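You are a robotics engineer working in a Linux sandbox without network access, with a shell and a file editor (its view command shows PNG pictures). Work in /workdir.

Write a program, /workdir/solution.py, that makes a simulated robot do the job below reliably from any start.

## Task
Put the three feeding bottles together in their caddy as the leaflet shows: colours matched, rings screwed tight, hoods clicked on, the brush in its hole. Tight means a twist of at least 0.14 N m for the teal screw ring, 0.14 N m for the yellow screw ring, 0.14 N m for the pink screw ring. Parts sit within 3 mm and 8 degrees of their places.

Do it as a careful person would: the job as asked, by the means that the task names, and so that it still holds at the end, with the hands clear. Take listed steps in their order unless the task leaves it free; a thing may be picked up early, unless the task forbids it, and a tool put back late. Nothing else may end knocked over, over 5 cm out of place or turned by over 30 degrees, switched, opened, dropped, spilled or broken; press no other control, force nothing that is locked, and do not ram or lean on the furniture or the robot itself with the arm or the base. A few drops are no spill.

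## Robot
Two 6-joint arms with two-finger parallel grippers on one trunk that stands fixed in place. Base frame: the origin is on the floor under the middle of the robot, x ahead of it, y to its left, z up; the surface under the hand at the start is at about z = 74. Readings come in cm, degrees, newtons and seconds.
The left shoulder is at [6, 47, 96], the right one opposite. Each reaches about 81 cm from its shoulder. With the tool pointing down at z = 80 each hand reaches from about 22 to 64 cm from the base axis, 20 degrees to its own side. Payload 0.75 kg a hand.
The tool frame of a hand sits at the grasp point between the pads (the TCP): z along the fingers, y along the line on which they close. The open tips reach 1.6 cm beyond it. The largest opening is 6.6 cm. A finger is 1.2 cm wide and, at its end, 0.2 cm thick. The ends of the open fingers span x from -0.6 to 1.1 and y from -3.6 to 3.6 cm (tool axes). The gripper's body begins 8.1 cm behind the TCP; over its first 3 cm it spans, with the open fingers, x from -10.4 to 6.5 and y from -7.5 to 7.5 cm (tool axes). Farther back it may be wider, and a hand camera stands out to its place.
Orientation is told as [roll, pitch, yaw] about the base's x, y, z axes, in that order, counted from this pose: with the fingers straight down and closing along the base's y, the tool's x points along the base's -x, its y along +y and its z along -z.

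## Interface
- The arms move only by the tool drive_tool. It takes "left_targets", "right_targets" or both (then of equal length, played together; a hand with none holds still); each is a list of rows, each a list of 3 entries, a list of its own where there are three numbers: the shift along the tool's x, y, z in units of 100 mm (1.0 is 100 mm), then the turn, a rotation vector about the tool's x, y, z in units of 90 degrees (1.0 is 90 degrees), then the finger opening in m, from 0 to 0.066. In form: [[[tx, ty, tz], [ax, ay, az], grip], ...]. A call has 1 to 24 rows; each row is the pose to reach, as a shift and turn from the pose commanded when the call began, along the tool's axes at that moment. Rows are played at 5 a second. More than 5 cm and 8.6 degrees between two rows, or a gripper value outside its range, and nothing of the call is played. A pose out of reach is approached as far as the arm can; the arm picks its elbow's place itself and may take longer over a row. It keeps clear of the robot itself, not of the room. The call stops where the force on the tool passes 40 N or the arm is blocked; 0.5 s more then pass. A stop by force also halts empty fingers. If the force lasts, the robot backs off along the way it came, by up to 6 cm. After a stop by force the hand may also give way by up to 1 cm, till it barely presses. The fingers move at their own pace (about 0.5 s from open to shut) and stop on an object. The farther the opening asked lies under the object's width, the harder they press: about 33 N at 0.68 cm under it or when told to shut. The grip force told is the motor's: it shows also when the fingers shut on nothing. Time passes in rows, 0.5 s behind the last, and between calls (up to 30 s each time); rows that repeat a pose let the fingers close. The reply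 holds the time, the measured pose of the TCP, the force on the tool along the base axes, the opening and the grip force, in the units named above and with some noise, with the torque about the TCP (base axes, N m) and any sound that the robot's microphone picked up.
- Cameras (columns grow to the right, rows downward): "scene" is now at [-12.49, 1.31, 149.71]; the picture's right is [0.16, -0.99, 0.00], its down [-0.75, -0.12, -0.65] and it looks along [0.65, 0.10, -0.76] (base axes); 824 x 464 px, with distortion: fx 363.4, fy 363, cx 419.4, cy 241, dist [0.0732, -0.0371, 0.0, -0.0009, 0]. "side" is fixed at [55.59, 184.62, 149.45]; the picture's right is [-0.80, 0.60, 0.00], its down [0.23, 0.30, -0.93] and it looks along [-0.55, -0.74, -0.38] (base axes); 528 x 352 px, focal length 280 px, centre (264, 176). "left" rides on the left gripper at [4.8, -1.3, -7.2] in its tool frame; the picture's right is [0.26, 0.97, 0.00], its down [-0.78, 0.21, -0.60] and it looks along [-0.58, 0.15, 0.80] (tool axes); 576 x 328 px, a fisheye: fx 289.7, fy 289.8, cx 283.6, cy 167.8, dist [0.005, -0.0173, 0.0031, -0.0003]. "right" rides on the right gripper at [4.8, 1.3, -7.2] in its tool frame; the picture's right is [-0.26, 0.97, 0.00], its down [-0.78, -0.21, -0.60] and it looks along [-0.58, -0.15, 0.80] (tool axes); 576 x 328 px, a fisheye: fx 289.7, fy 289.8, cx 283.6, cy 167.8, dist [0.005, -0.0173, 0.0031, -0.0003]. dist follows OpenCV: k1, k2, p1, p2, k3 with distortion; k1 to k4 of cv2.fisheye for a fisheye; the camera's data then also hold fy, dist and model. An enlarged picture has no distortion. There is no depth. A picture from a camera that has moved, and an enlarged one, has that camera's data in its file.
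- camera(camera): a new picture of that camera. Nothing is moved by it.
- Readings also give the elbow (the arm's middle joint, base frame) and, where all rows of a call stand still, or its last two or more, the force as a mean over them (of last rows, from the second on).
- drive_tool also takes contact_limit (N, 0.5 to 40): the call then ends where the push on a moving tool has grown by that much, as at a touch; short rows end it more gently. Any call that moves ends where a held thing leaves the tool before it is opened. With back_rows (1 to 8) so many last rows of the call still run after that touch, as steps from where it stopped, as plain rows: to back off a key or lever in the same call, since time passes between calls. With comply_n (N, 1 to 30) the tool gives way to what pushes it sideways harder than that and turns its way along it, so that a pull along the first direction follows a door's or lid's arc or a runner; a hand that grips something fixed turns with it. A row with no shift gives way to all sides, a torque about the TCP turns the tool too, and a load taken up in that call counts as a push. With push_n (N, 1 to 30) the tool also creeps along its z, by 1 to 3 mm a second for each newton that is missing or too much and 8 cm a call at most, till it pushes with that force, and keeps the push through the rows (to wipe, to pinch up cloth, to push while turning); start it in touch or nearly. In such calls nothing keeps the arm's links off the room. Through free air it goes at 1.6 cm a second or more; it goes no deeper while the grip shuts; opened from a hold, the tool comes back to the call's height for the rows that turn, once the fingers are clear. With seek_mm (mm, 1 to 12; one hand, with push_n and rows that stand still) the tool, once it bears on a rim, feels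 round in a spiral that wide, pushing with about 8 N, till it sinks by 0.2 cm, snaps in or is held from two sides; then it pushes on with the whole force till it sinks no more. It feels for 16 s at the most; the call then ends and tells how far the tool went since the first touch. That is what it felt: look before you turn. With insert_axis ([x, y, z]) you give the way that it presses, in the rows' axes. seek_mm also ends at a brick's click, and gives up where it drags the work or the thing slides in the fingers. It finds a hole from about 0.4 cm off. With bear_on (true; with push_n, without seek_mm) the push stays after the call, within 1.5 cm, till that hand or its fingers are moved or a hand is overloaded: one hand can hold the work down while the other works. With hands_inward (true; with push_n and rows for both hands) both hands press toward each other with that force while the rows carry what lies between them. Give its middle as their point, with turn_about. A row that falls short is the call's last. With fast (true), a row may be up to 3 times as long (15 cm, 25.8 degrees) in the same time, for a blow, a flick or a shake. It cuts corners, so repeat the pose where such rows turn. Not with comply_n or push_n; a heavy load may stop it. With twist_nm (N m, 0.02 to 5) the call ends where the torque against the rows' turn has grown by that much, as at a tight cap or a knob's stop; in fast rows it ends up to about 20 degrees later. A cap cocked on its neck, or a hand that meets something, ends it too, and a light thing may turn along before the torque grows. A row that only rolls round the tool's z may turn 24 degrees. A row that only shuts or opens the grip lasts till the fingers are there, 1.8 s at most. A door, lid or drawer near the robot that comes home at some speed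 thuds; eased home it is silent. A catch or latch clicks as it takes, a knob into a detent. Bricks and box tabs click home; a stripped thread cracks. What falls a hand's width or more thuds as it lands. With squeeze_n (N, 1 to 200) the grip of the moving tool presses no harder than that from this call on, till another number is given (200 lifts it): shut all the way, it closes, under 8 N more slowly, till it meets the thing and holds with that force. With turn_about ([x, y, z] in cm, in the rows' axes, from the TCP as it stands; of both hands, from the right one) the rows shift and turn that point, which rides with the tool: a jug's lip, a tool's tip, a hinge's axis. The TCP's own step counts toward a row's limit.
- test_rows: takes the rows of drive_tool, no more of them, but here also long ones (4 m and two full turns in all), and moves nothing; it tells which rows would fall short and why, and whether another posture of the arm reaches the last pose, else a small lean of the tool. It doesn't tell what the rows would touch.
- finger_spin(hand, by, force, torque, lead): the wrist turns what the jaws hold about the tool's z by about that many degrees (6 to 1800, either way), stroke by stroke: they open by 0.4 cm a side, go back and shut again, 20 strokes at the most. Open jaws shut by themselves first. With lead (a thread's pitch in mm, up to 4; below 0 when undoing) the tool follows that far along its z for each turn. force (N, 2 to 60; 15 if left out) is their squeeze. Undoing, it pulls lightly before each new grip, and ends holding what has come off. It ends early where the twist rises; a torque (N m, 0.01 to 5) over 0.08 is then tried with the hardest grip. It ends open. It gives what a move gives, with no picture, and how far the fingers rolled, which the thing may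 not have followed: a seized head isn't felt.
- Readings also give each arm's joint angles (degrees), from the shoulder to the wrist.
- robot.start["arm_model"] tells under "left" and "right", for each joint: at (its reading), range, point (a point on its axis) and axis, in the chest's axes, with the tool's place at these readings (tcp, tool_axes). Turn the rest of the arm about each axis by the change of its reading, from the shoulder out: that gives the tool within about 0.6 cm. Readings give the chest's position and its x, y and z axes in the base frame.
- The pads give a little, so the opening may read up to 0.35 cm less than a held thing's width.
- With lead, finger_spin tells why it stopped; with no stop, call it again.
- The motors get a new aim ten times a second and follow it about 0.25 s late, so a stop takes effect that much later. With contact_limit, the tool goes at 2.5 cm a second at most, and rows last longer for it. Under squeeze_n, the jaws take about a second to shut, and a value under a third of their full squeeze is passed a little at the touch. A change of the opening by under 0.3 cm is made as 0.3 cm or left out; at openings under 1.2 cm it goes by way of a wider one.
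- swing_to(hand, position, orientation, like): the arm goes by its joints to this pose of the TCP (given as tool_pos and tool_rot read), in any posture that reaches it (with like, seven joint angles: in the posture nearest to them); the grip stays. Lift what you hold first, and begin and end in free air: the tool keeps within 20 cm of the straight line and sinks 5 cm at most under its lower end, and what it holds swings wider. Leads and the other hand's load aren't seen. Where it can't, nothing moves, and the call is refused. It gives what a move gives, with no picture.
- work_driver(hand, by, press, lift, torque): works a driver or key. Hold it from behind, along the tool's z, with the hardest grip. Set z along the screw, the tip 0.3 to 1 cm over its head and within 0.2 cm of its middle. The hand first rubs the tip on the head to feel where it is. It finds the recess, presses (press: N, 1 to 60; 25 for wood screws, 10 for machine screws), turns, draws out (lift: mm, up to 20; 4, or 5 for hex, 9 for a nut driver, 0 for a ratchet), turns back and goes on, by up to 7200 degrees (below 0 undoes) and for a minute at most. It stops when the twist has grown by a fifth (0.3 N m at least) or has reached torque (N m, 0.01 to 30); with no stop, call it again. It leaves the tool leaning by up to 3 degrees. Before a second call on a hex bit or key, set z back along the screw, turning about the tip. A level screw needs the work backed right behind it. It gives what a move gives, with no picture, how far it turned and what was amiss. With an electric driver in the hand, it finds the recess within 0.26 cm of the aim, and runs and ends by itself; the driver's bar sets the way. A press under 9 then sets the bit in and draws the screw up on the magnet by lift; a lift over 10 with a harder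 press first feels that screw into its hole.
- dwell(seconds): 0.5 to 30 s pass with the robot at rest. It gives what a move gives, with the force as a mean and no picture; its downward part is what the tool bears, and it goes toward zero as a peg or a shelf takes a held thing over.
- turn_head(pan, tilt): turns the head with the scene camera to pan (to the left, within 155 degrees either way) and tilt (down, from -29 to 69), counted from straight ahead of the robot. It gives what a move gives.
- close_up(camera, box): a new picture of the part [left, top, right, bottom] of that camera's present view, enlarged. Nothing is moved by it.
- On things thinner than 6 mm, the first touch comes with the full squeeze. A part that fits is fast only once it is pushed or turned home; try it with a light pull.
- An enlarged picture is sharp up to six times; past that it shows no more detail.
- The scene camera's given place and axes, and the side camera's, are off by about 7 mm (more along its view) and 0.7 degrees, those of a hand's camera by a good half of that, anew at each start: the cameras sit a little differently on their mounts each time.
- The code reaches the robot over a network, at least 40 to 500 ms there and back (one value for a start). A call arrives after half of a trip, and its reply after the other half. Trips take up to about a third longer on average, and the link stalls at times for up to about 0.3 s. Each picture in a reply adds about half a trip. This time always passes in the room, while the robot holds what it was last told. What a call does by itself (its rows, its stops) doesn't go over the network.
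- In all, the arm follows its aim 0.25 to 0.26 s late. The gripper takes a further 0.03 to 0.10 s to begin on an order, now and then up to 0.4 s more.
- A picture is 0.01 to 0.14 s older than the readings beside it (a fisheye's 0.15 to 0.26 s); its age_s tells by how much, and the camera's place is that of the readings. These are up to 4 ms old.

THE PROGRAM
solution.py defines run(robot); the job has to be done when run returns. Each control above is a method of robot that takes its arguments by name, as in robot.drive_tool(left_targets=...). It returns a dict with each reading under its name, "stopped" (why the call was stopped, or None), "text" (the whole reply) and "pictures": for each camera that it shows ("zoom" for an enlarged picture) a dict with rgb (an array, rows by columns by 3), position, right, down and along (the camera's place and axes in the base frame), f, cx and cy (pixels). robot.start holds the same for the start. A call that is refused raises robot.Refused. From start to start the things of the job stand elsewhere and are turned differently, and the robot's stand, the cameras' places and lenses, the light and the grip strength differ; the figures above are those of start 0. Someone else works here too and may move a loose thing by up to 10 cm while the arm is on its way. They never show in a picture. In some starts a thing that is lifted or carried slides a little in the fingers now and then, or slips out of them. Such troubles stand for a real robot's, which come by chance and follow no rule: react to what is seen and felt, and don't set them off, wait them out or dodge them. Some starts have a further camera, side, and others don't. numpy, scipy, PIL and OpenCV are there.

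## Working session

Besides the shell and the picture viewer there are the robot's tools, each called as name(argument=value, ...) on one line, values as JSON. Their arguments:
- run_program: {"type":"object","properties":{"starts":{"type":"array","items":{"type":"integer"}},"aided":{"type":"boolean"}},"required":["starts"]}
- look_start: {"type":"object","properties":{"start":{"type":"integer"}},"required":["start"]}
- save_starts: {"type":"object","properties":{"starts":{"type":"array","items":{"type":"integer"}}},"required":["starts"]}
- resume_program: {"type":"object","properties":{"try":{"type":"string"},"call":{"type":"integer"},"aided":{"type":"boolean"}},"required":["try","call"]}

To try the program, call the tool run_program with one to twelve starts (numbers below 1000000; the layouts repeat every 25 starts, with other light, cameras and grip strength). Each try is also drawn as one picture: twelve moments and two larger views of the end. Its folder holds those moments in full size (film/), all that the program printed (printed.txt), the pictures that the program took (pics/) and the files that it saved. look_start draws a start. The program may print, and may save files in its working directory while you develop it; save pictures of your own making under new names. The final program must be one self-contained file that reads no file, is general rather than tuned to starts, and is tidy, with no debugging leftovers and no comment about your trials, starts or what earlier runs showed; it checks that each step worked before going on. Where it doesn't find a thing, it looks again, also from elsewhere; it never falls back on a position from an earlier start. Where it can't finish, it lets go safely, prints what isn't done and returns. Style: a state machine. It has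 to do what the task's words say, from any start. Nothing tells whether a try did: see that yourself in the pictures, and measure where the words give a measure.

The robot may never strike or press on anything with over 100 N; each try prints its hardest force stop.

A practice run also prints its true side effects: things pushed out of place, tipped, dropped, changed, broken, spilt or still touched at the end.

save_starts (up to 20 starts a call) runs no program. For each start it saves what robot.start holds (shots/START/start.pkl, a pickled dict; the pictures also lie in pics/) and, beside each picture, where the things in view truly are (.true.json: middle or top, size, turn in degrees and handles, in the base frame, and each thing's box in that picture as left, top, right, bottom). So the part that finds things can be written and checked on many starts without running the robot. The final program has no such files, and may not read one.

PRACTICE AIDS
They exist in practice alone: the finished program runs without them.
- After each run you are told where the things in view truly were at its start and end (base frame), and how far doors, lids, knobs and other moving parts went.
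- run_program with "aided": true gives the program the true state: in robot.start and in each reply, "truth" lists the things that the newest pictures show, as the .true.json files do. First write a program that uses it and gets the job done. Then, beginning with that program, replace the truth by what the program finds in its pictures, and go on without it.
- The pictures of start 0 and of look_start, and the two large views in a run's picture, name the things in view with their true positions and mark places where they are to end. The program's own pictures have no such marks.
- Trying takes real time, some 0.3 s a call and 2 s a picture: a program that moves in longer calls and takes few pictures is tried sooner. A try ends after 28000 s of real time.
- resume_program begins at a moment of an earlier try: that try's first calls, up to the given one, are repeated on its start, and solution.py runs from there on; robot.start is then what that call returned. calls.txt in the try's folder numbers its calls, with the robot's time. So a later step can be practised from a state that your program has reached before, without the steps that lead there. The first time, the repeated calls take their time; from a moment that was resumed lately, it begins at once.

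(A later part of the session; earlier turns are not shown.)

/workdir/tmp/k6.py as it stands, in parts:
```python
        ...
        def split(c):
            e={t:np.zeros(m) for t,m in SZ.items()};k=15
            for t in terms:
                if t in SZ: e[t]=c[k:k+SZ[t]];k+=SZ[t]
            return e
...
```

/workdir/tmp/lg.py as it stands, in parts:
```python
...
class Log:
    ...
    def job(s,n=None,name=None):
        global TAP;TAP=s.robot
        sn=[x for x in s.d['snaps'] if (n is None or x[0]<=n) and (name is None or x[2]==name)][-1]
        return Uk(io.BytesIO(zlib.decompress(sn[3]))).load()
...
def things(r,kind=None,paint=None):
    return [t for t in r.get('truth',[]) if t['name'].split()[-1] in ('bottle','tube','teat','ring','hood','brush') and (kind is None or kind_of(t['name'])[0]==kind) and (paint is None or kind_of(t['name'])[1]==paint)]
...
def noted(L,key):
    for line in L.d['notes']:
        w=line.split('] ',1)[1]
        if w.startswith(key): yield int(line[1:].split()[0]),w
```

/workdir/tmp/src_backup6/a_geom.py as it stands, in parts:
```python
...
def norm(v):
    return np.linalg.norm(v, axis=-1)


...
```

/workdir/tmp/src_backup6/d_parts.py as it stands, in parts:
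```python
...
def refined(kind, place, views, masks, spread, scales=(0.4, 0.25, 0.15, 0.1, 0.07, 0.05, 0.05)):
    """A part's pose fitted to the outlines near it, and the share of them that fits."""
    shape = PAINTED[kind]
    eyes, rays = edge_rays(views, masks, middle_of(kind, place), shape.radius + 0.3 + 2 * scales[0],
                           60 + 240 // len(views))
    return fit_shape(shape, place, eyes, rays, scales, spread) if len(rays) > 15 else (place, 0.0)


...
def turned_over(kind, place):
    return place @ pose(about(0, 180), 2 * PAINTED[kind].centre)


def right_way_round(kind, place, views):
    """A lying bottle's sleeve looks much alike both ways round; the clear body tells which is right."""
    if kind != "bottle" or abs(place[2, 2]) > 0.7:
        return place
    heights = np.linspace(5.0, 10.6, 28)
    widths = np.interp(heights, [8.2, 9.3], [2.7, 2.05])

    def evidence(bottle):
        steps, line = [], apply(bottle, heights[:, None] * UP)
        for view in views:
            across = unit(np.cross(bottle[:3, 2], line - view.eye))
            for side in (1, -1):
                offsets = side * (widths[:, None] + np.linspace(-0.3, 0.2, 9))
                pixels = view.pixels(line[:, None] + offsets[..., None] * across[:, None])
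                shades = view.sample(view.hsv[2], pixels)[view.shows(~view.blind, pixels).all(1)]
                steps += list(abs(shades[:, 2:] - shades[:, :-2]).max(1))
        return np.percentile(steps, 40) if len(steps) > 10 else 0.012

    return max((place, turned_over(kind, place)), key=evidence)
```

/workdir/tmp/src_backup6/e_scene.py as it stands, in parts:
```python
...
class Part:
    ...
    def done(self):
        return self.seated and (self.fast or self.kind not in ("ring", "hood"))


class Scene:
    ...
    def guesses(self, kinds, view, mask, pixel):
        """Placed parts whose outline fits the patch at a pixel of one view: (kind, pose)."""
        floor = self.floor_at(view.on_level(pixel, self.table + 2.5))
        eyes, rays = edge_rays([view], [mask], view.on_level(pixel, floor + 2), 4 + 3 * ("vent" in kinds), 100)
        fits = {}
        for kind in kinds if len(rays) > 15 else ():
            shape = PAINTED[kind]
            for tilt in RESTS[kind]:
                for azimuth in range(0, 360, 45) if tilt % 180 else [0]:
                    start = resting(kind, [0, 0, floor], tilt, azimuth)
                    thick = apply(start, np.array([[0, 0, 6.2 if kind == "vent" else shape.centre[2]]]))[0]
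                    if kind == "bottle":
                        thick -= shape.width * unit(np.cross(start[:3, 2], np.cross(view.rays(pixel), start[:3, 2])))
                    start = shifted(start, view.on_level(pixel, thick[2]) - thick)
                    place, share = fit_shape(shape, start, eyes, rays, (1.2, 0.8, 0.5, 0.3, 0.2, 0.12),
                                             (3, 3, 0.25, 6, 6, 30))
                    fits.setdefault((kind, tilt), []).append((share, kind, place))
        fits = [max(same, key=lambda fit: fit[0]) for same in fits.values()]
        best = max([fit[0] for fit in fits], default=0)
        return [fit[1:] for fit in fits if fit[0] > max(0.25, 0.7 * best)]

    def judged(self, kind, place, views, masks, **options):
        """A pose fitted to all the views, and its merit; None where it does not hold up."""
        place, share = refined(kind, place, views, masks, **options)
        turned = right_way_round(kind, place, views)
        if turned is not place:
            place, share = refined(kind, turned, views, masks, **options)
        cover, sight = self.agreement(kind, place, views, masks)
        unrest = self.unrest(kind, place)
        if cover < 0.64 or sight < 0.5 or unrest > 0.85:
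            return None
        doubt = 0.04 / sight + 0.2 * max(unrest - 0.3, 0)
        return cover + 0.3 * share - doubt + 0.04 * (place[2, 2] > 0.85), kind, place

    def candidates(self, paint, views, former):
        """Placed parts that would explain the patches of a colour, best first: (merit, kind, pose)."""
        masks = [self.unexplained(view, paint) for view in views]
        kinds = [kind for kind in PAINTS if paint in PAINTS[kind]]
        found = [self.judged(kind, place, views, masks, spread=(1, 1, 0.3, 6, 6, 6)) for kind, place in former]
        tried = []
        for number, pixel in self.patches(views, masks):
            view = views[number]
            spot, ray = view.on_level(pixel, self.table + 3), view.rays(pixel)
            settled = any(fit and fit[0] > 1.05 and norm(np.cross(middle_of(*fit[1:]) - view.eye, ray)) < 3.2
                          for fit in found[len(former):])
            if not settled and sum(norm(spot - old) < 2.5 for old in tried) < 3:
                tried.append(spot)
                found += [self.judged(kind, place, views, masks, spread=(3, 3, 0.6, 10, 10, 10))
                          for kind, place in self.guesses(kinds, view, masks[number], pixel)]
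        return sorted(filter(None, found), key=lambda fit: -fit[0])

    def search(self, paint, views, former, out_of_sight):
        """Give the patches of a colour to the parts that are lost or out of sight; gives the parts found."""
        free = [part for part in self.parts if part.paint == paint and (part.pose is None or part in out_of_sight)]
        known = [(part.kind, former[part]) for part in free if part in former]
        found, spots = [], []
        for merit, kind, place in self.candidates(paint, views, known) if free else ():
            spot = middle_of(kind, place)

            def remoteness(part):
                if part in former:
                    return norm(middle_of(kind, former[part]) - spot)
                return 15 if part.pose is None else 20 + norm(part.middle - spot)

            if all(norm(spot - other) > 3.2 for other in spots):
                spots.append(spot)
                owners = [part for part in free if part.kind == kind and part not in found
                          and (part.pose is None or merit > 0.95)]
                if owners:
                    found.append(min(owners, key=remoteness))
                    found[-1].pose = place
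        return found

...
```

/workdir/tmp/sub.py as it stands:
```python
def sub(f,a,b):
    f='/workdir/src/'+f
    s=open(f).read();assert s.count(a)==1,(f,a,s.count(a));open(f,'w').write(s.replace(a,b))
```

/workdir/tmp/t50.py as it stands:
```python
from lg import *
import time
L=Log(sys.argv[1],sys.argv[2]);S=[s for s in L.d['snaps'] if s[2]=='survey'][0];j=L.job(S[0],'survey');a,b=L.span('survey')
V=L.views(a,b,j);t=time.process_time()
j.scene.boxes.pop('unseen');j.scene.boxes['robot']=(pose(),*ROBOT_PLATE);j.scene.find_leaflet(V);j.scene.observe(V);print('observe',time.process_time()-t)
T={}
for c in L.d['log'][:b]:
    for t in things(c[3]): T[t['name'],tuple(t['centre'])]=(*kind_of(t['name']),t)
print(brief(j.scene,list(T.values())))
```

```bash
cd /workdir/tmp; export OMP_NUM_THREADS=1 OPENBLAS_NUM_THREADS=1; grep -n right_way_round ../src/*.py; python3 - <<'E'
from sub import sub
s=open('/workdir/src/d_parts.py').read();s=s[:s.index('\n\ndef right_way_round')];open('/workdir/src/d_parts.py','w').write(s)
sub('e_scene.py','''    def judged(self, kind, place, views, masks, **options):
        """A pose fitted to all the views, and its merit; None where it does not hold up."""
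        place, share = refined(kind, place, views, masks, **options)
        turned = right_way_round(kind, place, views)
        if turned is not place:
            place, share = refined(kind, turned, views, masks, **options)
''','''    def judged(self, kind, place, views, masks, spread):
        """A pose fitted to all the views, and its merit; None where it does not hold up."""
        place, share = refined(kind, place, views, masks, spread)
''')
sub('e_scene.py','''        return [fit[1:] for fit in fits if fit[0] > max(0.25, 0.7 * best)]
''','''        fits = [fit[1:] for fit in fits if fit[0] > max(0.25, 0.7 * best)]
        return fits + [(kind, turned_over(kind, place)) for kind, place in fits if kind == "bottle" and place[2, 2] < 0.7]
''')
sub('e_scene.py','''        """Placed parts whose outline fits the patch at a pixel of one view: (kind, pose)."""''','''        """Placed parts whose outline fits the patch at a pixel of one view: (kind, pose).

        A lying bottle's sleeve looks much alike both ways round, so both are given."""''')
sub('e_scene.py','masks, spread=(1, 1, 0.3, 6, 6, 6)) for','masks, (1, 1, 0.3, 6, 6, 6)) for')
sub('e_scene.py','masks, spread=(3, 3, 0.6, 10, 10, 10))','masks, (3, 3, 0.6, 10, 10, 10))')
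E
tail -5 ../src/d_parts.py
(for a in "21 46" "20 32" "24 10" "26 77" "26 78" "21 41"; do python3 t50.py $a; done) > o1.txt & (for a in "26 82" "26 84" "26 86" "26 89" "25 58" "21 47"; do python3 t50.py $a; done) > o2.txt; wait; cat o1.txt o2.txt
```

```text
../src/d_parts.py:220:def right_way_round(kind, place, views):
../src/e_scene.py:284:        turned = right_way_round(kind, place, views)
    return (offsets[0] + peak_of(rise, best)) / norm(out), merit[np.arange(len(at)), best]


def turned_over(kind, place):
    return place @ pose(about(0, 180), 2 * PAINTED[kind].centre)
observe 48.545362565
off [0.23 0.25] yellow bottle: LOST; tan teat: [ 0.7 -0.1 -0.2] 9/29
observe 41.558015274
off [-0.31 -0.09] 
observe 38.463310249
off [ 0.18 -0.56] yellow ring: [-0.5  0.3  0.2] 2/0
observe 39.433123020000004
off [ 0.11 -0.05] 
observe 30.078671032
off [-0.18 -0.39] 
observe 37.527028423999994
off [ 0.15 -0.38] 
observe 35.846798506999995
off [-0.39 -0.09] 
observe 33.80034264
off [-0.29  0.02] tan teat: [ 0.4 -0.1 -0.1] 9/23
observe 41.161935189
off [0.3 0.3] 
observe 38.316351996
off [0.83 0.13] tan teat: [ 0.7 -0.1 -0.2] 8/25
observe 40.748804415
off [-0.   -0.07] yellow ring: [ 0.  -0.1 -0.3] 9/19
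observe 35.937915824
off [0.12 0.49] 
```

```bash
cd /workdir/tmp; export OMP_NUM_THREADS=1 OPENBLAS_NUM_THREADS=1; python3 - <<'E'
from sub import sub
sub('e_scene.py','''            if all(norm(spot - other) > 3.2 for other in spots):
                spots.append(spot)
                owners = [part for part in free if part.kind == kind and part not in found
                          and (part.pose is None or merit > 0.95)]
                if owners:
''','''            if all(norm(spot - other) > 3.2 or merit > rival for other, rival in spots):
                owners = [part for part in free if part.kind == kind and part not in found
                          and (part.pose is None or merit > 0.95)]
                spots.append((spot, np.inf if owners else merit - 0.08))
                if owners:
''')
E
(for a in "21 46" ; do python3 t50.py $a; done;  timeout 500 python3 t49.py 2 0.5 $(seq 0 10)) > o1.txt & (timeout 560 python3 t49.py 2 0.5 $(seq 11 24)) > o2.txt; wait; cat o1.txt o2.txt
```

```text
observe 42.34246837
off [0.23 0.25] tan teat: [ 0.7 -0.1 -0.2] 9/29
0 17 moves ['purple vent*'] cpu 82 worst 26
1 19 moves ['purple vent*', 'teal ring*', 'teal hood*'] cpu 21 worst 10
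2 19 moves ['purple vent*', 'yellow bottle*', 'yellow bottle*'] cpu 50 worst 19
3 19 moves ['yellow bottle*', 'teal ring*', 'teal hood*'] cpu 13 worst 4
4 19 moves ['yellow bottle*', 'teal ring*', 'teal hood*'] cpu 13 worst 6
5 17 moves ['yellow bottle*'] cpu 24 worst 7
6 21 moves ['purple vent*', 'pink bottle*', 'purple vent*', 'teal ring*', 'teal hood*'] cpu 31 worst 8
7 18 moves ['pink bottle*', 'teal ring*'] cpu 14 worst 6
8 19 moves ['yellow bottle*', 'pink bottle*', 'teal ring*'] cpu 16 worst 6
9 18 moves ['teal ring*', 'pink bottle*'] cpu 13 worst 6
10 18 moves ['purple vent*', 'pink bottle*'] cpu 62 worst 33
11 NO PLAN purple vent [71.66 14.32 75.38] [-0.35 -0.91  0.24] start [inf inf] moved True
12 18 moves ['purple vent*', 'teal ring*'] cpu 22 worst 10
13 21 moves ['pink hood*', 'yellow bottle*', 'pink bottle*', 'purple vent*', 'purple vent*'] cpu 62 worst 18
14 20 moves ['yellow bottle*', 'teal ring*', 'teal hood*', 'yellow hood*'] cpu 21 worst 7
15 17 moves ['teal ring*'] cpu 15 worst 4
16 18 moves ['yellow bottle*', 'teal ring*'] cpu 14 worst 6
17 18 moves ['teal ring*', 'teal hood*'] cpu 7 worst 1
18 19 moves ['purple vent*', 'yellow bottle*', 'purple vent*'] cpu 42 worst 18
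19 NO PLAN teal ring [ 76.3  -22.14  75.52] [-0.06  0.02  1.  ] start [inf inf] moved True
20 19 moves ['purple vent*', 'yellow bottle*', 'teal hood*'] cpu 30 worst 15
21 NO PLAN teal ring [61.8  -0.01 76.39] [0.02 0.06 1.  ] start [inf inf] moved True
22 NO PLAN purple vent [66.4  -2.16 75.29] [-0.01 -0.97  0.24] start [inf inf] moved True
23 NO PLAN teal ring [67.38 -5.91 76.53] [-0.04  0.03  1.  ] start [inf inf] moved True
24 19 moves ['pink bottle*', 'teal ring*', 'yellow ring*'] cpu 33 worst 11
```

```bash
cd /workdir/runs; for d in 026_*; do echo "== $d $(tail -1 $d/printed.txt)"; grep -h SETBACK $d/notes.txt; done 2>/dev/null; cd ../tmp; cat t39.py; cat t33.py; cat t21.py
```

```text
== 026_start75 calls 1045 time 2483 cpu 162 views 193
== 026_start76 calls 1150 time 2374 cpu 159 views 207
[354 735s] SETBACK the purple vent is not where it was
[452 937s] SETBACK there is no room for the left hand at the tan teat
[495 1023s] SETBACK the tan teat is not where it was
== 026_start77 calls 1130 time 2268 cpu 185 views 210
[442 901s] SETBACK the tan teat is not in the hand
[450 915s] SETBACK the tan teat does not sit in its place
== 026_start78 calls 1154 time 2126 cpu 129 views 205
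[384 732s] SETBACK the right arm was stopped: stopped in row 4 (right hand): the held thing left the tool; the commanded pose is now the measured one
[507 953s] SETBACK the left arm was stopped: stopped in row 5 (left hand): the held thing left the tool; the commanded pose is now the measured one
== 026_start82 calls 1089 time 1877 cpu 148 views 196
[618 1079s] SETBACK the yellow ring is not where it was
== 026_start84 calls 350 time 729 cpu 92 views 98
== 026_start85 
== 026_start86 calls 1241 time 2108 cpu 169 views 209
[470 816s] SETBACK the right arm was stopped: stopped in row 5 (right hand): the held thing left the tool; the commanded pose is now the measured one
== 026_start87 calls 1052 time 1800 cpu 152 views 193
== 026_start88 calls 1277 time 2639 cpu 191 views 224
[515 1117s] SETBACK the right arm was stopped: stopped in row 9 (right hand): the held thing left the tool; the commanded pose is now the measured one
[825 1715s] SETBACK the fingers missed the teal ring
== 026_start89 calls 1152 time 2011 cpu 151 views 212
[499 878s] SETBACK the teal ring is not where it was
[1104 1928s] SETBACK the orange brush is not where it was
== 026_start93 calls 1054 time 1979 cpu 164 views 193
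from lg import *
rows=[]
for run,sts in [(int(a.split(':')[0]),a.split(':')[1].split(',')) for a in sys.argv[1:]]:
  for st in sts:
    L=Log(run,st);off=offset(L);N=L.d['notes']
    for i,line in enumerate(N):
        n=int(line[1:].split()[0]);w=line.split('] ',1)[1]
        if w.startswith('line up') and 'peck 0.4' in N[i+1]:
            j=L.job(n-1);p=j.part
            if p.kind!='ring': continue
            r=L.calls[n][3];seat=j.place[:3,3]+off
            g=[nearest(r,k,c,seat+4*UP) for k,c in (('ring',p.paint),('teat',None),('vent',None),('bottle',None))]
            if not all(g): continue
            c=[np.array(x['centre'])[:2] for x in g]
            r2=L.calls[n+1][3];g2=[nearest(r2,k,cc,seat+4*UP) for k,cc in (('ring',p.paint),('teat',None),('vent',None),('bottle',None))]
            lag=float(N[i+1].split('lag ')[1].split()[0]);lag2=float(N[i+2].split('lag ')[1].split()[0]) if 'peck' in N[i+2] else 9
            rows.append((int(st),n,norm(c[0]-c[1]),norm(c[0]-c[2]),norm(c[1]-c[2]),norm(c[1]-c[3]),lag,lag2,g[0]['tilt'],g2[0]['centre'][2] if g2[0] else 0,g2[0]['tilt'] if g2[0] else 0,g2[1]['tilt'] if g2[1] else 0))
R=np.array(rows);ok=(R[:,6]<=.4)&(R[:,7]<=.4)
for col,name in ((2,'ring-teat'),(3,'ring-vent'),(4,'teat-vent'),(5,'teat-bottle')):
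    print(name,[(round(float(v),2),int(ok[abs(R[:,col]-v)<.005].sum()),int((abs(R[:,col]-v)<.005).sum())) for v in np.unique(R[:,col].round(2))])
print(R[~ok&(R[:,0]!=45)].round(2));print(R[R[:,0]==45][:22].round(2))
from lg import *
# one line per pick of a kind
run,kind=sys.argv[1],sys.argv[2]
for st in sys.argv[3:]:
    L=Log(run,st);off=offset(L);out='';on=False
    for line in L.d['notes']:
        n=int(line[1:].split()[0]);w=line.split('] ',1)[1]
        if w.startswith('move '):
            if on: print(out)
            ww=w.split();on=ww[2]==kind;out=f'{st}:{n} {ww[3][0]}{ww[4]}{"r" if ww[5]!="0" else ""} w{ww[6]} h{ww[8][0]}';paint=ww[1]
        if not on: continue
        if w.startswith(('gripped','in hand','peck','line up','in place','SETBACK')):
            j=L.job(n-1);p=j.part
        if w.startswith('gripped'):
            t=nearest(L.calls[n-1][3],kind,paint,p.middle+off);out+=f' t{t["tilt"] if t else "?"} g{w.split()[1]}'
        if w.startswith('in hand'):
            mv=np.array(re.findall(r'moved \[([-\d\. ]+)\]',w)[0].split(),float);out+=f' H{norm(mv):.1f}/{float(w.split("] ")[-1].split()[0]):.0f}/{w.split("share ")[1][1:4]}'
        if w.startswith('peck'):
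            h=float(w.split()[1]);lag=float(w.split()[5])
            if h>0 or FITTINGS[p.kind].entry<=1:
                r=L.calls[n-1][3];seat=j.place[:3,3]+off
                t=nearest(r,p.kind,p.paint,seat+5*UP);b=nearest(r,'bottle',None,seat) if p.kind not in('bottle','brush') else None
                c=np.array(b['centre']) if b else seat
                ah=unit((j.place[:3,3]-(j.arm.tool@j.arm.camera_mount())[:3,3])*[1,1,0])
                if t: e=t['centre']-c;out+=f' [{e@ah:.2f} {e@np.cross(UP,ah):.2f} t{t["tilt"]}]'
            out+=f' {lag:.1f}'
        if w.startswith('in place') and p.kind==kind and 'STATE review' not in out: out+=' P'+'/'.join(w.split('across ')[1].split()[0:5:2])
        if w.startswith('STATE review') or w.startswith('STATE screw'): print(out);on=False
        if w.startswith('SETBACK'): out+=' !'+('left' if 'left the tool' in w else ' '.join(w.split()[4:7]))
    if on: print(out)
from lg import *
# strokes per ring: force, count, end torque, steps, stop, height lag
for st in sys.argv[2:]:
    L=Log(sys.argv[1],st);out=''
    for line in L.d['notes']:
        w=line.split('] ',1)[1];ww=w.split()
        if ww[0]=='screw': out=f'{st}:{line[1:].split()[0]} {ww[1][0]}{ww[2]}/{ww[4]}';f0=None
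        if ww[0]=='stroke':
            offz=float(re.findall(r'off \[([-\d\. ]+)\]',w)[0].split()[2])
            if ww[1]!=f0: out+=f' |{ww[1]}N';f0=ww[1]
            out+=f' {float(ww[3]):.0f}:{ww[5][1:] if ww[5][0]=="0" else ww[5]}'+('S'+ww[9] if 'grew' in w else '')+(f'z{offz:.1f}' if abs(offz)>.35 else '')
        if ww[0]=='screwed': print(out,w[8:]);out=''
    if out: print(out)
```

```bash
cd /workdir/tmp; export OMP_NUM_THREADS=1 OPENBLAS_NUM_THREADS=1; S="75 76 77 78 82 86 87 88 89 93"; python3 t33.py 26 ring $S | cut -c1-330 & python3 t21.py 26 $S > o2.txt; wait; cat o2.txt
```

```text
75:554 r45 w5.16 h0 t0 g5.0 H0.1/0/.74 H0.0/0/.75 [0.00 0.00 t0] -0.1 0.1 P0.09/0.2/0.88
75:647 r25 w5.16 h1 t0 g5.0 H0.2/0/.88 H0.0/0/.86 [-0.14 -0.00 t0] 0.1 0.1 P0.14/0.3/0.90
75:743 r25 w5.16 h2 t0 g5.04 H0.2/1/.73 H0.0/0/.87 [-0.14 -0.02 t0] 0.8 H0.0/0/.88 [-0.14 -0.02 t0] 0.2 0.1 P0.06/0.3/0.89
76:543 r25 w5.16 hN t0 g4.99 H0.2/0/.86 H0.0/0/.86
76:569 l25 w5.16 h0 t0 g4.99 H0.1/0/.85 H0.0/0/.87 [-0.09 -0.05 t0] 0.0 0.1 P0.25/0.3/0.86
76:666 l35 w5.16 h1 t0 g5.05 H0.0/1/.77 H0.0/0/.80 [0.05 -0.09 t0] -0.0 0.1 P0.16/0.2/0.83
76:799 r35 w5.16 h2 t18 g5.06 H0.2/2/.86 H0.0/0/.83 [-0.09 0.05 t0] 0.6 H0.1/1/.77 [0.05 0.09 t0] -0.3 0.1 P0.16/0.3/0.84
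77:568 r35 w5.16 h0 t0 g5.05 H0.1/1/.86 H0.0/0/.88 [0.09 -0.04 t0] 0.7 H0.0/0/.91 [0.18 -0.08 t0] 0.8 H0.0/1/.89 [0.10 -0.26 t0] 0.8 H0.0/2/.81 [-0.23 0.21 t0] 0.8 H0.0/0/.80 [-0.17 -0.14 t0] 0.1 0.1 P0.10/0.2/0.87
77:720 r25 w5.16 h1 t21 g5.0 H0.1/1/.90 H0.7/2/.86 H0.0/0/.88 [0.09 -0.05 t0] -0.1 0.1 P0.14/0.4/0.87
77:839 r25 w5.16 h2 t0 g5.05 H0.2/1/.76 H0.0/0/.85 [0.14 -0.17 t0] 0.2 0.3 P0.19/0.3/0.84
78:519 r45 w5.16 hN t0 g5.05 H0.1/1/.71 H0.0/0/.74
78:546 l25 w5.16 h0 t0 g5.04 H0.1/1/.92 H0.0/0/.92 [0.19 0.06 t0] 0.2 0.4 H0.1/6/.93 [0.23 0.28 t0] 0.8 H0.0/1/.92 [0.03 -0.10 t0] 0.2 0.3 P0.15/0.3/0.83
78:662 r55 w5.16 h1 t0 g5.03 H0.0/2/.89 H0.0/1/.88 [-0.38 -0.18 t4] -0.2 0.5 H0.1/1/.84 [-0.09 0.03 t0] 2.0 H0.0/0/.86 [-0.09 0.03 t1] -0.1 0.2 P0.25/0.1/0.73
78:809 r35 w5.16 h2 t0 g5.07 H0.0/1/.69 H0.0/0/.84 [-0.05 -0.08 t1] 0.2 0.4 P0.21/0.3/0.84
82:490 r25 w5.16 hN t0 g5.0 H0.2/1/.89 H0.0/0/.87
82:516 l25 w5.16 h0 t0 g5.0 H0.1/0/.85 H0.3/3/.85 [-0.04 -0.14 t0] 0.1 0.1 P0.15/0.3/0.84
82:610 r35 w5.16 h1 !is not where
82:628 r35 w5.16 h1 t0 g5.0 H0.1/1/.78 H0.0/0/.80 [-0.02 0.14 t0] 0.7 H0.0/2/.76 [0.04 0.22 t0] 0.7 H0.0/2/.71 [0.06 0.08 t0] 0.7 H0.0/0/.71 [-0.16 0.12 t0] 0.7 H0.0/0/.72 [-0.06 -0.08 t0] 0.7 H0.0/0/.71 [0.08 -0.06 t0] -0.1 0.1 P0.11/0.2/0.86
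82:808 r25 w5.16 h2 t0 g5.03 H0.0/2/.86 H0.0/0/.81 [-0.04 -0.09 t0] 0.2 0.1 P0.06/0.1/0.87
86:515 r35 w5.16 hN t0 g5.07 H0.1/1/.90 H0.1/0/.89
86:539 l25 w5.16 h0 t0 g5.07 H0.1/0/.84 H0.0/0/.86 [0.00 0.00 t0] -0.0 0.1 P0.03/0.5/0.89
86:671 r45 w5.16 h1 t0 g5.04 H0.2/1/.76 H0.0/0/.70 [0.07 0.19 t1] 0.2 0.5 H0.0/2/.71 [-0.20 0.30 t0] 0.8 H0.0/1/.69 [-0.07 -0.19 t0] 0.8 H0.0/0/.69 [-0.28 0.11 t0] 0.7 H0.0/2/.70 [-0.17 -0.15 t1] 0.7 H0.0/1/.69 [-0.09 0.04 t0] 0.1 0.1 P0.18/0.1/0.83
86:848 r35 w5.16 h2 t0 g5.04 H0.1/0/.83 H0.0/0/.77 [0.17 -0.11 t0] 0.1 0.5 H0.0/2/.77 [0.14 0.03 t0] 0.7 H0.0/0/.74 [0.06 -0.28 t0] 0.5 H0.0/0/.74 [-0.08 0.05 t0] 0.8 H0.0/0/.76 [-0.28 -0.06 t0] 0.1 0.1 P0.06/0.4/0.85
87:478 r55 w5.16 h0 t0 g4.99 H0.1/1/.88 H0.0/0/.87 [0.03 0.09 t0] -0.4 -0.0 P0.11/0.3/0.86
87:579 r35 w5.16 h1 t0 g5.06 H0.1/0/.81 H0.0/0/.89 [-0.04 -0.22 t0] 0.1 0.2 P0.15/0.4/0.85
87:715 r25 w5.16 h2 t0 g5.06 H0.2/0/.83 H0.0/0/.83 [0.12 -0.19 t0] 0.6 H0.1/4/.84 [0.09 -0.05 t0] 0.2 0.5 H0.1/3/.83 [0.07 -0.27 t0] 0.8 H0.0/1/.84 [-0.14 -0.04 t0] 0.8 H0.0/0/.86 [-0.10 -0.17 t0] 0.2 0.1 P0.13/0.4/0.86
88:665 r45 w5.16 h0 t0 g5.07 H0.1/1/.63 H0.0/1/.72 [-0.03 -0.10 t0] 0.1 0.0 P0.05/0.2/0.82
88:864 r25 w5.16 h1 t0 g5.05 H0.1/1/.86 H0.0/0/.89 [0.13 0.05 t0] 0.0 0.0 P0.15/0.2/0.90
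88:998 r25 w5.16 h2 t0 g5.05 H0.1/0/.70 H0.0/0/.86 [0.07 -0.12 t0] 0.1 0.0 P0.13/0.1/0.89
89:496 r25 w5.16 hN !is not where
89:515 r25 w5.16 hN t0 g5.0 H0.1/1/.87 H0.0/0/.87
89:542 l25 w5.16 h0 t0 g5.0 H0.1/1/.92 H0.0/0/.88 [0.07 0.12 t0] 0.0 0.0 P0.11/0.3/0.89
89:638 l45 w5.16 h1 t0 g5.08 H0.1/1/.78 H0.0/0/.75 [-0.08 0.06 t1] 0.0 -0.0 P0.09/0.1/0.88
89:747 r45 w5.16 h2 t0 g5.0 H0.2/1/.72 H0.0/1/.69 [0.00 0.00 t1] 0.0 0.1 P0.08/0.1/0.86
93:526 r35 w5.16 h0 t0 g5.07 H0.1/1/.90 H0.1/0/.89 [0.07 -0.07 t0] 0.7 H0.0/2/.80 [0.07 0.07 t0] 0.1 0.0 P0.10/0.3/0.87
93:675 r25 w5.16 h1 t0 g5.03 H0.1/0/.86 H0.0/0/.88 [0.04 -0.14 t0] 0.1 -0.0 P0.12/0.3/0.87
93:783 r25 w5.16 h2 t19 g5.07 H0.1/1/.85 H0.0/0/.82 [0.04 0.09 t0] 0.1 0.0 P0.11/0.4/0.83
75:586 l0/17 |11N 0:.06 120:.08 240:.03 360:.02 480:.01 |21N 600:.21z-0.4 720:.01S2 [0.18 0.28]
75:680 l20/15 |11N 0:.05 105:.1 210:.1 315:.06 420:.09 |21N 525:.08 630:-0.02S13 728:.19 [-0.01  0.28  0.1 ]
75:786 r10/17 |11N 0:.06z0.4 120:.08z0.7 240:.04 360:.05 480:.07 |21N 600:.15z-0.5 720:.13 765:.15 810:.11 |26N 855:.01S2 870:.0S3 [0.09 0.07 0.09 0.05 0.28 0.28]
76:601 l20/17 |11N 0:.06 120:.07 240:.08z-0.7 360:.08 480:.07 |21N 600:.23z-0.5 720:.0S4 [0.16 0.28]
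76:696 l30/11 |11N 0:.04 75:.1 150:.08 225:.05 300:.08 375:.07 450:.06z0.5 525:.08 |21N 600:.06 675:.02S5 712:-0.07S3 [-0.02  0.28  0.28]
76:840 r40/10 |11N 0:.07z0.6 68:.08 135:.09 202:.05 270:.07 338:.05 405:.05 472:.08 540:.05z0.9 |21N 608:.07 675:.09S7 728:.03S3z-0.4 [0.   0.28 0.28]
77:629 l40/13 |11N 0:.07 90:-0.04 180:.14 270:.09 360:.09 450:.11 |21N 540:.04 630:.32z-0.8 720:.22 [-0.05  0.23  0.13]
77:756 r20/15 |11N 0:.09 105:.06 210:.08 315:.04 420:.06 |21N 525:.06 630:.09S12 720:.13 765:.2 810:-0.02S3 [0.   0.28 0.07 0.14 0.28]
77:871 r0/17 |11N 0:.01 120:.04 240:.04 360:.06 480:.06 |21N 600:.17 720:.22 [0.13 0.18]
78:593 l20/16 |11N 0:.1 112:.08z-0.5 225:.09 338:.07 450:.08 |21N 562:.1 675:.02S8 735:.02S4 [0.02 0.28 0.28]
78:710 l30/11 |11N 0:.07 75:.05 150:.09 225:.07 300:-0.02z-0.6 375:.06 450:.06 525:.06z-0.5 |21N 600:.09 675:.03S6z-0.4 720:.01S4 [0.03 0.28 0.28]
78:841 r40/10 |11N 0:.15z-1.0 68:.08 135:.07z0.5 202:.1 270:.07 338:.09 405:.09 472:.08 540:.06z0.7 |21N 608:.06 675:.23z-0.4 742:.05S2 [-0.02  0.15  0.28]
82:551 l20/17 |11N 0:.07 120:.05 240:.06 360:.02 480:.1 |21N 600:.25z-0.4 720:.19 [0.19 0.13]
82:692 l30/11 |11N 0:.06 75:.02 150:.04 225:.05 300:.09 375:.05 450:.02 525:.09 |21N 600:.08 675:.02S7 728:.1 772:.01S6 818:.03S2z0.5 [0.03 0.28 0.05 0.28 0.28]
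82:843 r20/16 |11N 0:.06 112:.06 225:.06z-0.4 338:.05z-0.6 450:.06 |21N 562:.06 675:.25 750:.03S2 [0.   0.19 0.28]
86:571 l40/16 |11N 0:.04 112:.14 225:.09 338:.03 450:.1 |21N 562:.08 675:.01S6 720:.14z0.5 765:.16 810:.19 |26N 855:.25 900:.34 [-0.01  0.28  0.05  0.07  0.1   0.16  0.25]
86:742 l40/10 |11N 0:.09 68:.02z0.4 135:.11 202:.09 270:.06 338:.08 405:.08 472:.01 540:.06 |21N 608:.06 675:.01S6 720:.23 [-0.02  0.28  0.15]
86:914 r40/13 |11N 0:.13 90:.09 180:.08 270:.11 360:.09 450:.07 |21N 540:.1 630:.24 720:.17 765:.18z-0.5 810:.16 |26N 855:.25 900:.01S6z-1.1 [0.01 0.15 0.08 0.09 0.07 0.16 0.28]
87:509 l20/17 |11N 0:.07 120:.04 240:.1 360:.06 480:.08z-0.4 |21N 600:.28z-0.4 720:.17 [0.21 0.1 ]
87:613 l30/11 |11N 0:.08 75:.09 150:.04 225:.08 300:.05 375:.05 450:.12 525:.1z0.4 |21N 600:.06 675:.01S7 728:.0S4 [-0.02  0.28  0.28]
87:773 r30/17 |11N 0:.09 120:.1 240:.03 360:.1 480:.1 |21N 600:.33z-0.4 720:-0.01S6 [0.23 0.28]
88:835 l40/8 |21N 682:.24z-0.4 735:.3z0.4 [0.16 0.22]
88:898 r30/12 |11N 0:.08 82:.08 165:.07 248:.1 330:.1 412:.09 495:.04 |21N 578:.09z-0.4 660:.03S8 720:.16z-0.4 765:-0.06S1 780:.0S0z0.6 [0.01 0.28 0.08 0.28 0.28]
88:1029 r20/17 |11N 0:.05 120:.06 240:.09 360:.02 480:.08 |21N 600:.11z-0.8 720:-0.03S4 750:.2 [0.05 0.28 0.14]
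89:577 l0/17 |11N 0:.04 120:.04 240:.02 360:.08 480:.02 |21N 600:.18 720:.0S2 [0.14 0.28]
89:669 l20/17 |11N 0:.12 120:.12 240:.13 360:.11 480:.13 |21N 600:.29 720:.21 765:.21 810:.22 |26N 855:.02S2 [0.17 0.09 0.09 0.1  0.28]
89:782 l40/13 |11N 0:.1 90:.12 180:.09 270:.11 360:.12 450:.12 |21N 540:.14 630:.3z-0.4 720:.17 765:.16 810:.03S4 840:.19 |26N 885:.24 930:.31 [0.03 0.18 0.06 0.05 0.28 0.08 0.12 0.2 ]
93:566 l40/13 |11N 0:.11 90:.11 180:.1 270:.15 360:.16 450:.14z-0.7 |21N 540:.08 630:.31 720:.22 765:.12z-0.4 810:.01S5z0.4 848:.02S6 [-0.04  0.18  0.1  -0.01  0.28  0.28]
93:709 r20/15 |11N 0:.11 105:.1 210:.09 315:.07 420:.05 |21N 525:.09 630:.31z-1.1 735:.23 [0.   0.22 0.14]
93:815 r0/17 |11N 0:.03 120:.06 240:.01 360:.05 480:.0z-0.4 |21N 600:.07z-0.5 720:-0.02S2 735:.26z-0.4 [0.04 0.28 0.23]
```

```bash
cd /workdir/tmp; export OMP_NUM_THREADS=1 OPENBLAS_NUM_THREADS=1; cat > t55.py <<'E'
from lg import *
# ring yaw against bottle yaw while screwing and at the end
for st in sys.argv[2:]:
    L=Log(sys.argv[1],st);S=L.d['snaps'];done=set()
    for i,s in enumerate(S):
        if s[2]!='screw': continue
        p=L.job(s[0],'screw').part;paint=p.paint
        if paint in done: continue
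        done.add(paint)
        end=[x[0] for x in S[i:] if x[2]=='choose' and [q for q in L.job(x[0],'choose').scene.parts if str(q)==str(p)][0].fast][0]
        rel=[];zs=[];ns=[]
        for n in range(s[0]-6,L.d['log'][-1][0]+1):
            r=L.calls[n][3];a=things(r,'ring',paint);b=things(r,'bottle',paint)
            if a and b: rel.append(a[0]['yaw']-b[0]['yaw']);zs.append(a[0]['centre'][2]-b[0]['centre'][2]);ns.append(n)
        rel=np.array(rel);ns=np.array(ns);d=(np.diff(rel)+200)%360-200;tot=-np.r_[0,np.cumsum(d)]
        k=np.searchsorted(ns,end)-1
        print(st,paint,'n',len(ns),'total at end of screw',tot[k].round(0),'max',tot.max().round(0),'final',tot[-1].round(0),'dz',round(zs[0],1),round(zs[k],1),round(zs[-1],1),'rel',rel[-1].round(0))
E
python3 t55.py 26 75 76 77 78 82 > o1.txt & python3 t55.py 26 86 87 88 89 93 > o2.txt; wait; cat o1.txt o2.txt
```

```text
75 teal n 466 total at end of screw 709.0 max 709.0 final 709.0 dz 7.6 5.6 5.6 rel -57.0
75 yellow n 372 total at end of screw 719.0 max 720.0 final 720.0 dz 7.4 5.6 5.6 rel -131.0
75 pink n 266 total at end of screw 714.0 max 715.0 final 714.0 dz 7.7 5.6 5.6 rel 82.0
76 teal n 556 total at end of screw 713.0 max 713.0 final 713.0 dz 7.8 5.6 5.6 rel 95.0
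76 yellow n 461 total at end of screw 715.0 max 716.0 final 715.0 dz 7.7 5.6 5.6 rel 296.0
76 pink n 317 total at end of screw 720.0 max 720.0 final 720.0 dz 7.6 5.6 5.6 rel -173.0
77 teal n 508 total at end of screw 720.0 max 720.0 final 720.0 dz 7.7 5.6 5.6 rel -211.0
77 yellow n 381 total at end of screw 717.0 max 717.0 final 717.0 dz 7.8 5.6 5.6 rel -151.0
77 pink n 266 total at end of screw 711.0 max 712.0 final 711.0 dz 7.8 5.6 5.6 rel 126.0
78 teal n 568 total at end of screw 717.0 max 718.0 final 717.0 dz 7.7 5.6 5.6 rel -63.0
78 yellow n 451 total at end of screw 720.0 max 721.0 final 721.0 dz 6.1 5.6 5.6 rel 144.0
78 pink n 320 total at end of screw 718.0 max 718.0 final 718.0 dz 7.0 5.6 5.6 rel -162.0
82 teal n 545 total at end of screw 711.0 max 711.0 final 711.0 dz 7.6 5.6 5.6 rel -248.0
82 yellow n 404 total at end of screw 720.0 max 720.0 final 719.0 dz 7.8 5.6 5.6 rel -108.0
82 pink n 253 total at end of screw 720.0 max 720.0 final 720.0 dz 7.7 5.6 5.6 rel 82.0
86 teal n 677 total at end of screw 721.0 max 721.0 final 721.0 dz 7.6 5.6 5.6 rel 219.0
86 yellow n 506 total at end of screw 721.0 max 721.0 final 721.0 dz 7.9 5.6 5.6 rel -193.0
86 pink n 334 total at end of screw 720.0 max 720.0 final 719.0 dz 7.7 5.6 5.6 rel 165.0
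87 teal n 550 total at end of screw 711.0 max 712.0 final 711.0 dz 8.2 5.6 5.6 rel 343.0
87 yellow n 446 total at end of screw 715.0 max 716.0 final 715.0 dz 7.5 5.6 5.6 rel 60.0
87 pink n 286 total at end of screw 719.0 max 720.0 final 719.0 dz 7.7 5.6 5.6 rel 145.0
88 teal n 587 total at end of screw 721.0 max 721.0 final 720.0 dz 7.6 5.6 5.6 rel -109.0
88 yellow n 386 total at end of screw 719.0 max 720.0 final 720.0 dz 7.8 5.6 5.6 rel -191.0
88 pink n 255 total at end of screw 713.0 max 713.0 final 713.0 dz 7.7 5.6 5.6 rel 190.0
89 teal n 582 total at end of screw 712.0 max 712.0 final 712.0 dz 7.7 5.6 5.6 rel -190.0
89 yellow n 490 total at end of screw 717.0 max 717.0 final 716.0 dz 7.8 5.6 5.6 rel 4.0
89 pink n 377 total at end of screw 720.0 max 720.0 final 720.0 dz 7.6 5.6 5.6 rel 13.0
93 teal n 495 total at end of screw 720.0 max 720.0 final 720.0 dz 7.7 5.6 5.6 rel -191.0
93 yellow n 352 total at end of screw 716.0 max 717.0 final 716.0 dz 7.9 5.6 5.6 rel 172.0
93 pink n 246 total at end of screw 714.0 max 715.0 final 714.0 dz 7.8 5.6 5.6 rel 195.0
```

```bash
cd /workdir/tmp; export OMP_NUM_THREADS=1 OPENBLAS_NUM_THREADS=1; cat > t56.py <<'E'
from lg import *
# per stroke: ring angle on its bottle afterwards, bottle turn during it
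for st in sys.argv[2:]:
    L=Log(sys.argv[1],st);S=L.d['snaps'];done=set();N=list(noted(L,'stroke'))
    for i,s in enumerate(S):
        if s[2]!='screw': continue
        p=L.job(s[0],'screw').part;paint=p.paint
        if paint in done: continue
        done.add(paint);end=S[i+1][0]
        rel=[];by=[];ns=[]
        for n in range(s[0]-6,end+1):
            r=L.calls[n][3];a=things(r,'ring',paint);b=things(r,'bottle',paint)
            if a and b: rel.append(a[0]['yaw']-b[0]['yaw']);by.append(b[0]['yaw']);ns.append(n)
        ns=np.array(ns);un=lambda x:-np.r_[0,np.cumsum((np.diff(x)+200)%360-200)];tot=un(rel);by=un(by)
        M=[(n,w.split()) for n,w in N if s[0]<n<=end];base=np.median([float(w[5]) for n,w in M if w[1]=='11'] or [.08]);out=f'{st} {paint} base {base:.2f}'
        for n,w in M:
            if w[1]=='11': continue
            k=np.searchsorted(ns,n+1);k=min(k,len(ns)-1);k0=np.searchsorted(ns,n-2)
            stop=len(w)>11 and w[10]=='stopped'
            out+=f" | {w[1]}N {'S'+w[9] if stop else format(float(w[5])-base,'.2f')} {tot[k]:.0f} b{by[k]-by[k0]:.0f}"
        print(out)
E
python3 t56.py 26 75 76 77 78 82 > o1.txt & python3 t56.py 26 86 87 88 89 93 > o2.txt; wait; cat o1.txt o2.txt; grep -l -i crack ../runs/*/notes.txt; python3 - <<'E'
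from lg import *
L=Log(26,75)
for n in range(625,636):
    c=L.calls[n];print(n,c[1],c[2],c[3]['stopped'],c[3]['left_torque'],c[3]['left_contact_force'],c[3]['left_grasp_force'],c[3].get('heard'))
print(L.calls[630][3]['text'])
print([t for t in L.calls[630][3]['truth'] if 'ring' in t['name']])
E
```

```text
75 teal base 0.03 | 21N 0.18 708 b9 | 21N S2 709 b13
75 yellow base 0.09 | 21N -0.01 621 b-1 | 21N S13 720 b0 | 21N 0.10 719 b44
75 pink base 0.06 | 21N 0.09 704 b1 | 21N 0.07 707 b42 | 21N 0.09 707 b45 | 21N 0.05 708 b44 | 26N S2 713 b8 | 26N S3 714 b19
76 teal base 0.07 | 21N 0.16 712 b11 | 21N S4 713 b27
76 yellow base 0.08 | 21N -0.02 676 b0 | 21N S5 715 b-3 | 21N S3 715 b26
76 pink base 0.07 | 21N 0.00 668 b0 | 21N S7 720 b2 | 21N S3 720 b16
77 teal base 0.09 | 21N -0.05 635 b-1 | 21N 0.23 720 b11 | 21N 0.13 720 b45
77 yellow base 0.06 | 21N 0.00 624 b3 | 21N S12 717 b-1 | 21N 0.07 717 b45 | 21N 0.14 717 b46 | 21N S3 717 b23
77 pink base 0.04 | 21N 0.13 708 b6 | 21N 0.18 711 b42
78 teal base 0.08 | 21N 0.02 672 b-1 | 21N S8 718 b13 | 21N S4 717 b28
78 yellow base 0.06 | 21N 0.03 673 b0 | 21N S6 714 b3 | 21N S4 720 b19
78 pink base 0.08 | 21N -0.02 656 b-2 | 21N 0.15 710 b14 | 21N S2 718 b8
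82 teal base 0.06 | 21N 0.19 711 b4 | 21N 0.13 711 b44
82 yellow base 0.05 | 21N 0.03 666 b0 | 21N S7 712 b4 | 21N 0.05 715 b41 | 21N S6 720 b37 | 21N S2 720 b16
82 pink base 0.06 | 21N 0.00 675 b-1 | 21N 0.19 720 b29 | 21N S2 720 b14
86 teal base 0.09 | 21N -0.01 677 b-2 | 21N S6 719 b4 | 21N 0.05 721 b42 | 21N 0.07 721 b45 | 21N 0.10 721 b44 | 26N 0.16 721 b44 | 26N 0.25 721 b44
86 yellow base 0.08 | 21N -0.02 676 b1 | 21N S6 719 b2 | 21N 0.15 721 b42
86 pink base 0.09 | 21N 0.01 629 b1 | 21N 0.15 712 b8 | 21N 0.08 712 b45 | 21N 0.09 712 b46 | 21N 0.07 712 b46 | 26N 0.16 720 b38 | 26N S6 720 b40
87 teal base 0.07 | 21N 0.21 711 b0 | 21N 0.10 711 b46
87 yellow base 0.08 | 21N -0.02 674 b-1 | 21N S7 715 b5 | 21N S4 715 b29
87 pink base 0.10 | 21N 0.23 719 b4 | 21N S6 719 b42
88 teal base 0.07 | 21N -0.02 626 b-1 | 21N -0.02 679 b-1
88 yellow base 0.08 | 21N 0.01 652 b-1 | 21N S8 712 b1 | 21N 0.08 715 b44 | 21N S1 720 b-1 | 21N S0 719 b3
88 pink base 0.06 | 21N 0.05 696 b2 | 21N S4 713 b9 | 21N 0.14 713 b43
89 teal base 0.04 | 21N 0.14 708 b7 | 21N S2 712 b6
89 yellow base 0.12 | 21N 0.17 709 b8 | 21N 0.09 712 b41 | 21N 0.09 713 b41 | 21N 0.10 713 b43 | 26N S2 717 b11
89 pink base 0.11 | 21N 0.03 631 b0 | 21N 0.18 711 b11 | 21N 0.06 712 b46 | 21N 0.05 713 b46 | 21N S4 720 b21 | 21N 0.08 720 b44 | 26N 0.12 720 b43 | 26N 0.20 720 b45
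93 teal base 0.12 | 21N -0.04 622 b-1 | 21N 0.18 709 b2 | 21N 0.10 719 b34 | 21N -0.01 719 b45 | 21N S5 720 b35 | 21N S6 720 b43
93 yellow base 0.09 | 21N 0.00 628 b1 | 21N 0.22 717 b6 | 21N 0.14 716 b48
93 pink base 0.03 | 21N 0.04 699 b6 | 21N S2 711 b6 | 21N 0.23 714 b44
625 drive_tool {'left_targets': 4} None [-0.36, -0.14, 0.06] [-5.3, 5.4, 11.6] 27.9 None
626 drive_tool {'left_targets': 16} None [-0.16, -0.23, 0.01] [-6.4, 4.6, 10.5] 28.0 None
627 drive_tool {'left_targets': 3} None [-0.31, -0.28, 0.06] [2.6, -3.1, -4.8] 28.1 None
628 drive_tool {'left_targets': 4} None [0.19, 0.14, 0.02] [13.0, -10.9, -0.9] 0.0 None
629 drive_tool {'left_targets': 17} None [0.0, 0.03, -0.01] [9.0, -7.3, -1.0] 0.0 None
630 drive_tool {'left_targets': 1} None [0.19, 0.17, 0.02] [1.8, -1.5, 1.4] 0.0 None
631 drive_tool {'left_targets': 4, 'squeeze_n': 200} None [0.28, 0.3, 0.04] [5.2, -5.3, 6.1] 27.8 None
632 drive_tool {'left_targets': 4} None [-0.17, -0.26, 0.0] [-2.7, 2.0, 21.1] 28.0 None
633 drive_tool {'left_targets': 16, 'twist_nm': 0.17} None [-0.26, -0.03, 0.21] [-6.6, 6.4, 19.2] 27.3 None
634 drive_tool {'left_targets': 3} None [-0.03, -0.02, 0.05] [-2.2, 1.2, -5.2] 27.4 None
635 drive_tool {'left_targets': 4} None [0.18, 0.13, 0.02] [6.8, -7.0, -2.0] 0.1 None
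time: 1509.9
left_tool_pos: [48.48, 9.95, 86.92]
left_tool_rot: [-3.3, 0.5, 115.9]
left_contact_force: [1.8, -1.5, 1.4]
left_torque: [0.19, 0.17, 0.02]
left_finger_gap: 6.16
left_grasp_force: 0.0
left_joint angles: [42.1, 47.6, 0.0, 52.0, -2.9, 78.7, 158.5]
left_elbow: [25.41, 29.49, 111.79]
right_tool_pos: [28.16, -47.55, 112.09]
right_tool_rot: [-2.6, -0.1, -2.7]
right_contact_force: [0.3, 0.7, 0.7]
right_torque: [-0.02, 0.01, 0.04]
right_finger_gap: 6.61
right_grasp_force: 0.0
right_joint angles: [0.9, -24.8, 0.0, 102.6, -2.6, 102.2, 3.0]
right_elbow: [-1.21, -47.1, 125.69]
left joints allow a turn about the tool's z of: [330.0, -10.0]
chest position: [-0.0, 0.0, 96.01]
chest axes: [[1.0, 0.0, 0.0], [0.0, 1.0, 0.0], [0.0, 0.0, 1.0]]
[{'name': 'teal screw ring', 'centre': [48.5, 10.4, 86.8], 'size': [5.2, 5.2, 2.7], 'yaw': -163.0, 'tilt': 0, 'foot_top_z': [85.4, 88.1]}, {'name': 'yellow screw ring', 'centre': [28.1, -20.2, 76.3], 'size': [5.2, 5.2, 2.7], 'yaw': 105.0, 'tilt': 0, 'foot_top_z': [75.0, 77.7]}, {'name': 'pink screw ring', 'centre': [39.6, -23.1, 76.3], 'size': [5.2, 5.2, 2.7], 'yaw': -112.0, 'tilt': 0, 'foot_top_z': [75.0, 77.7]}]
```

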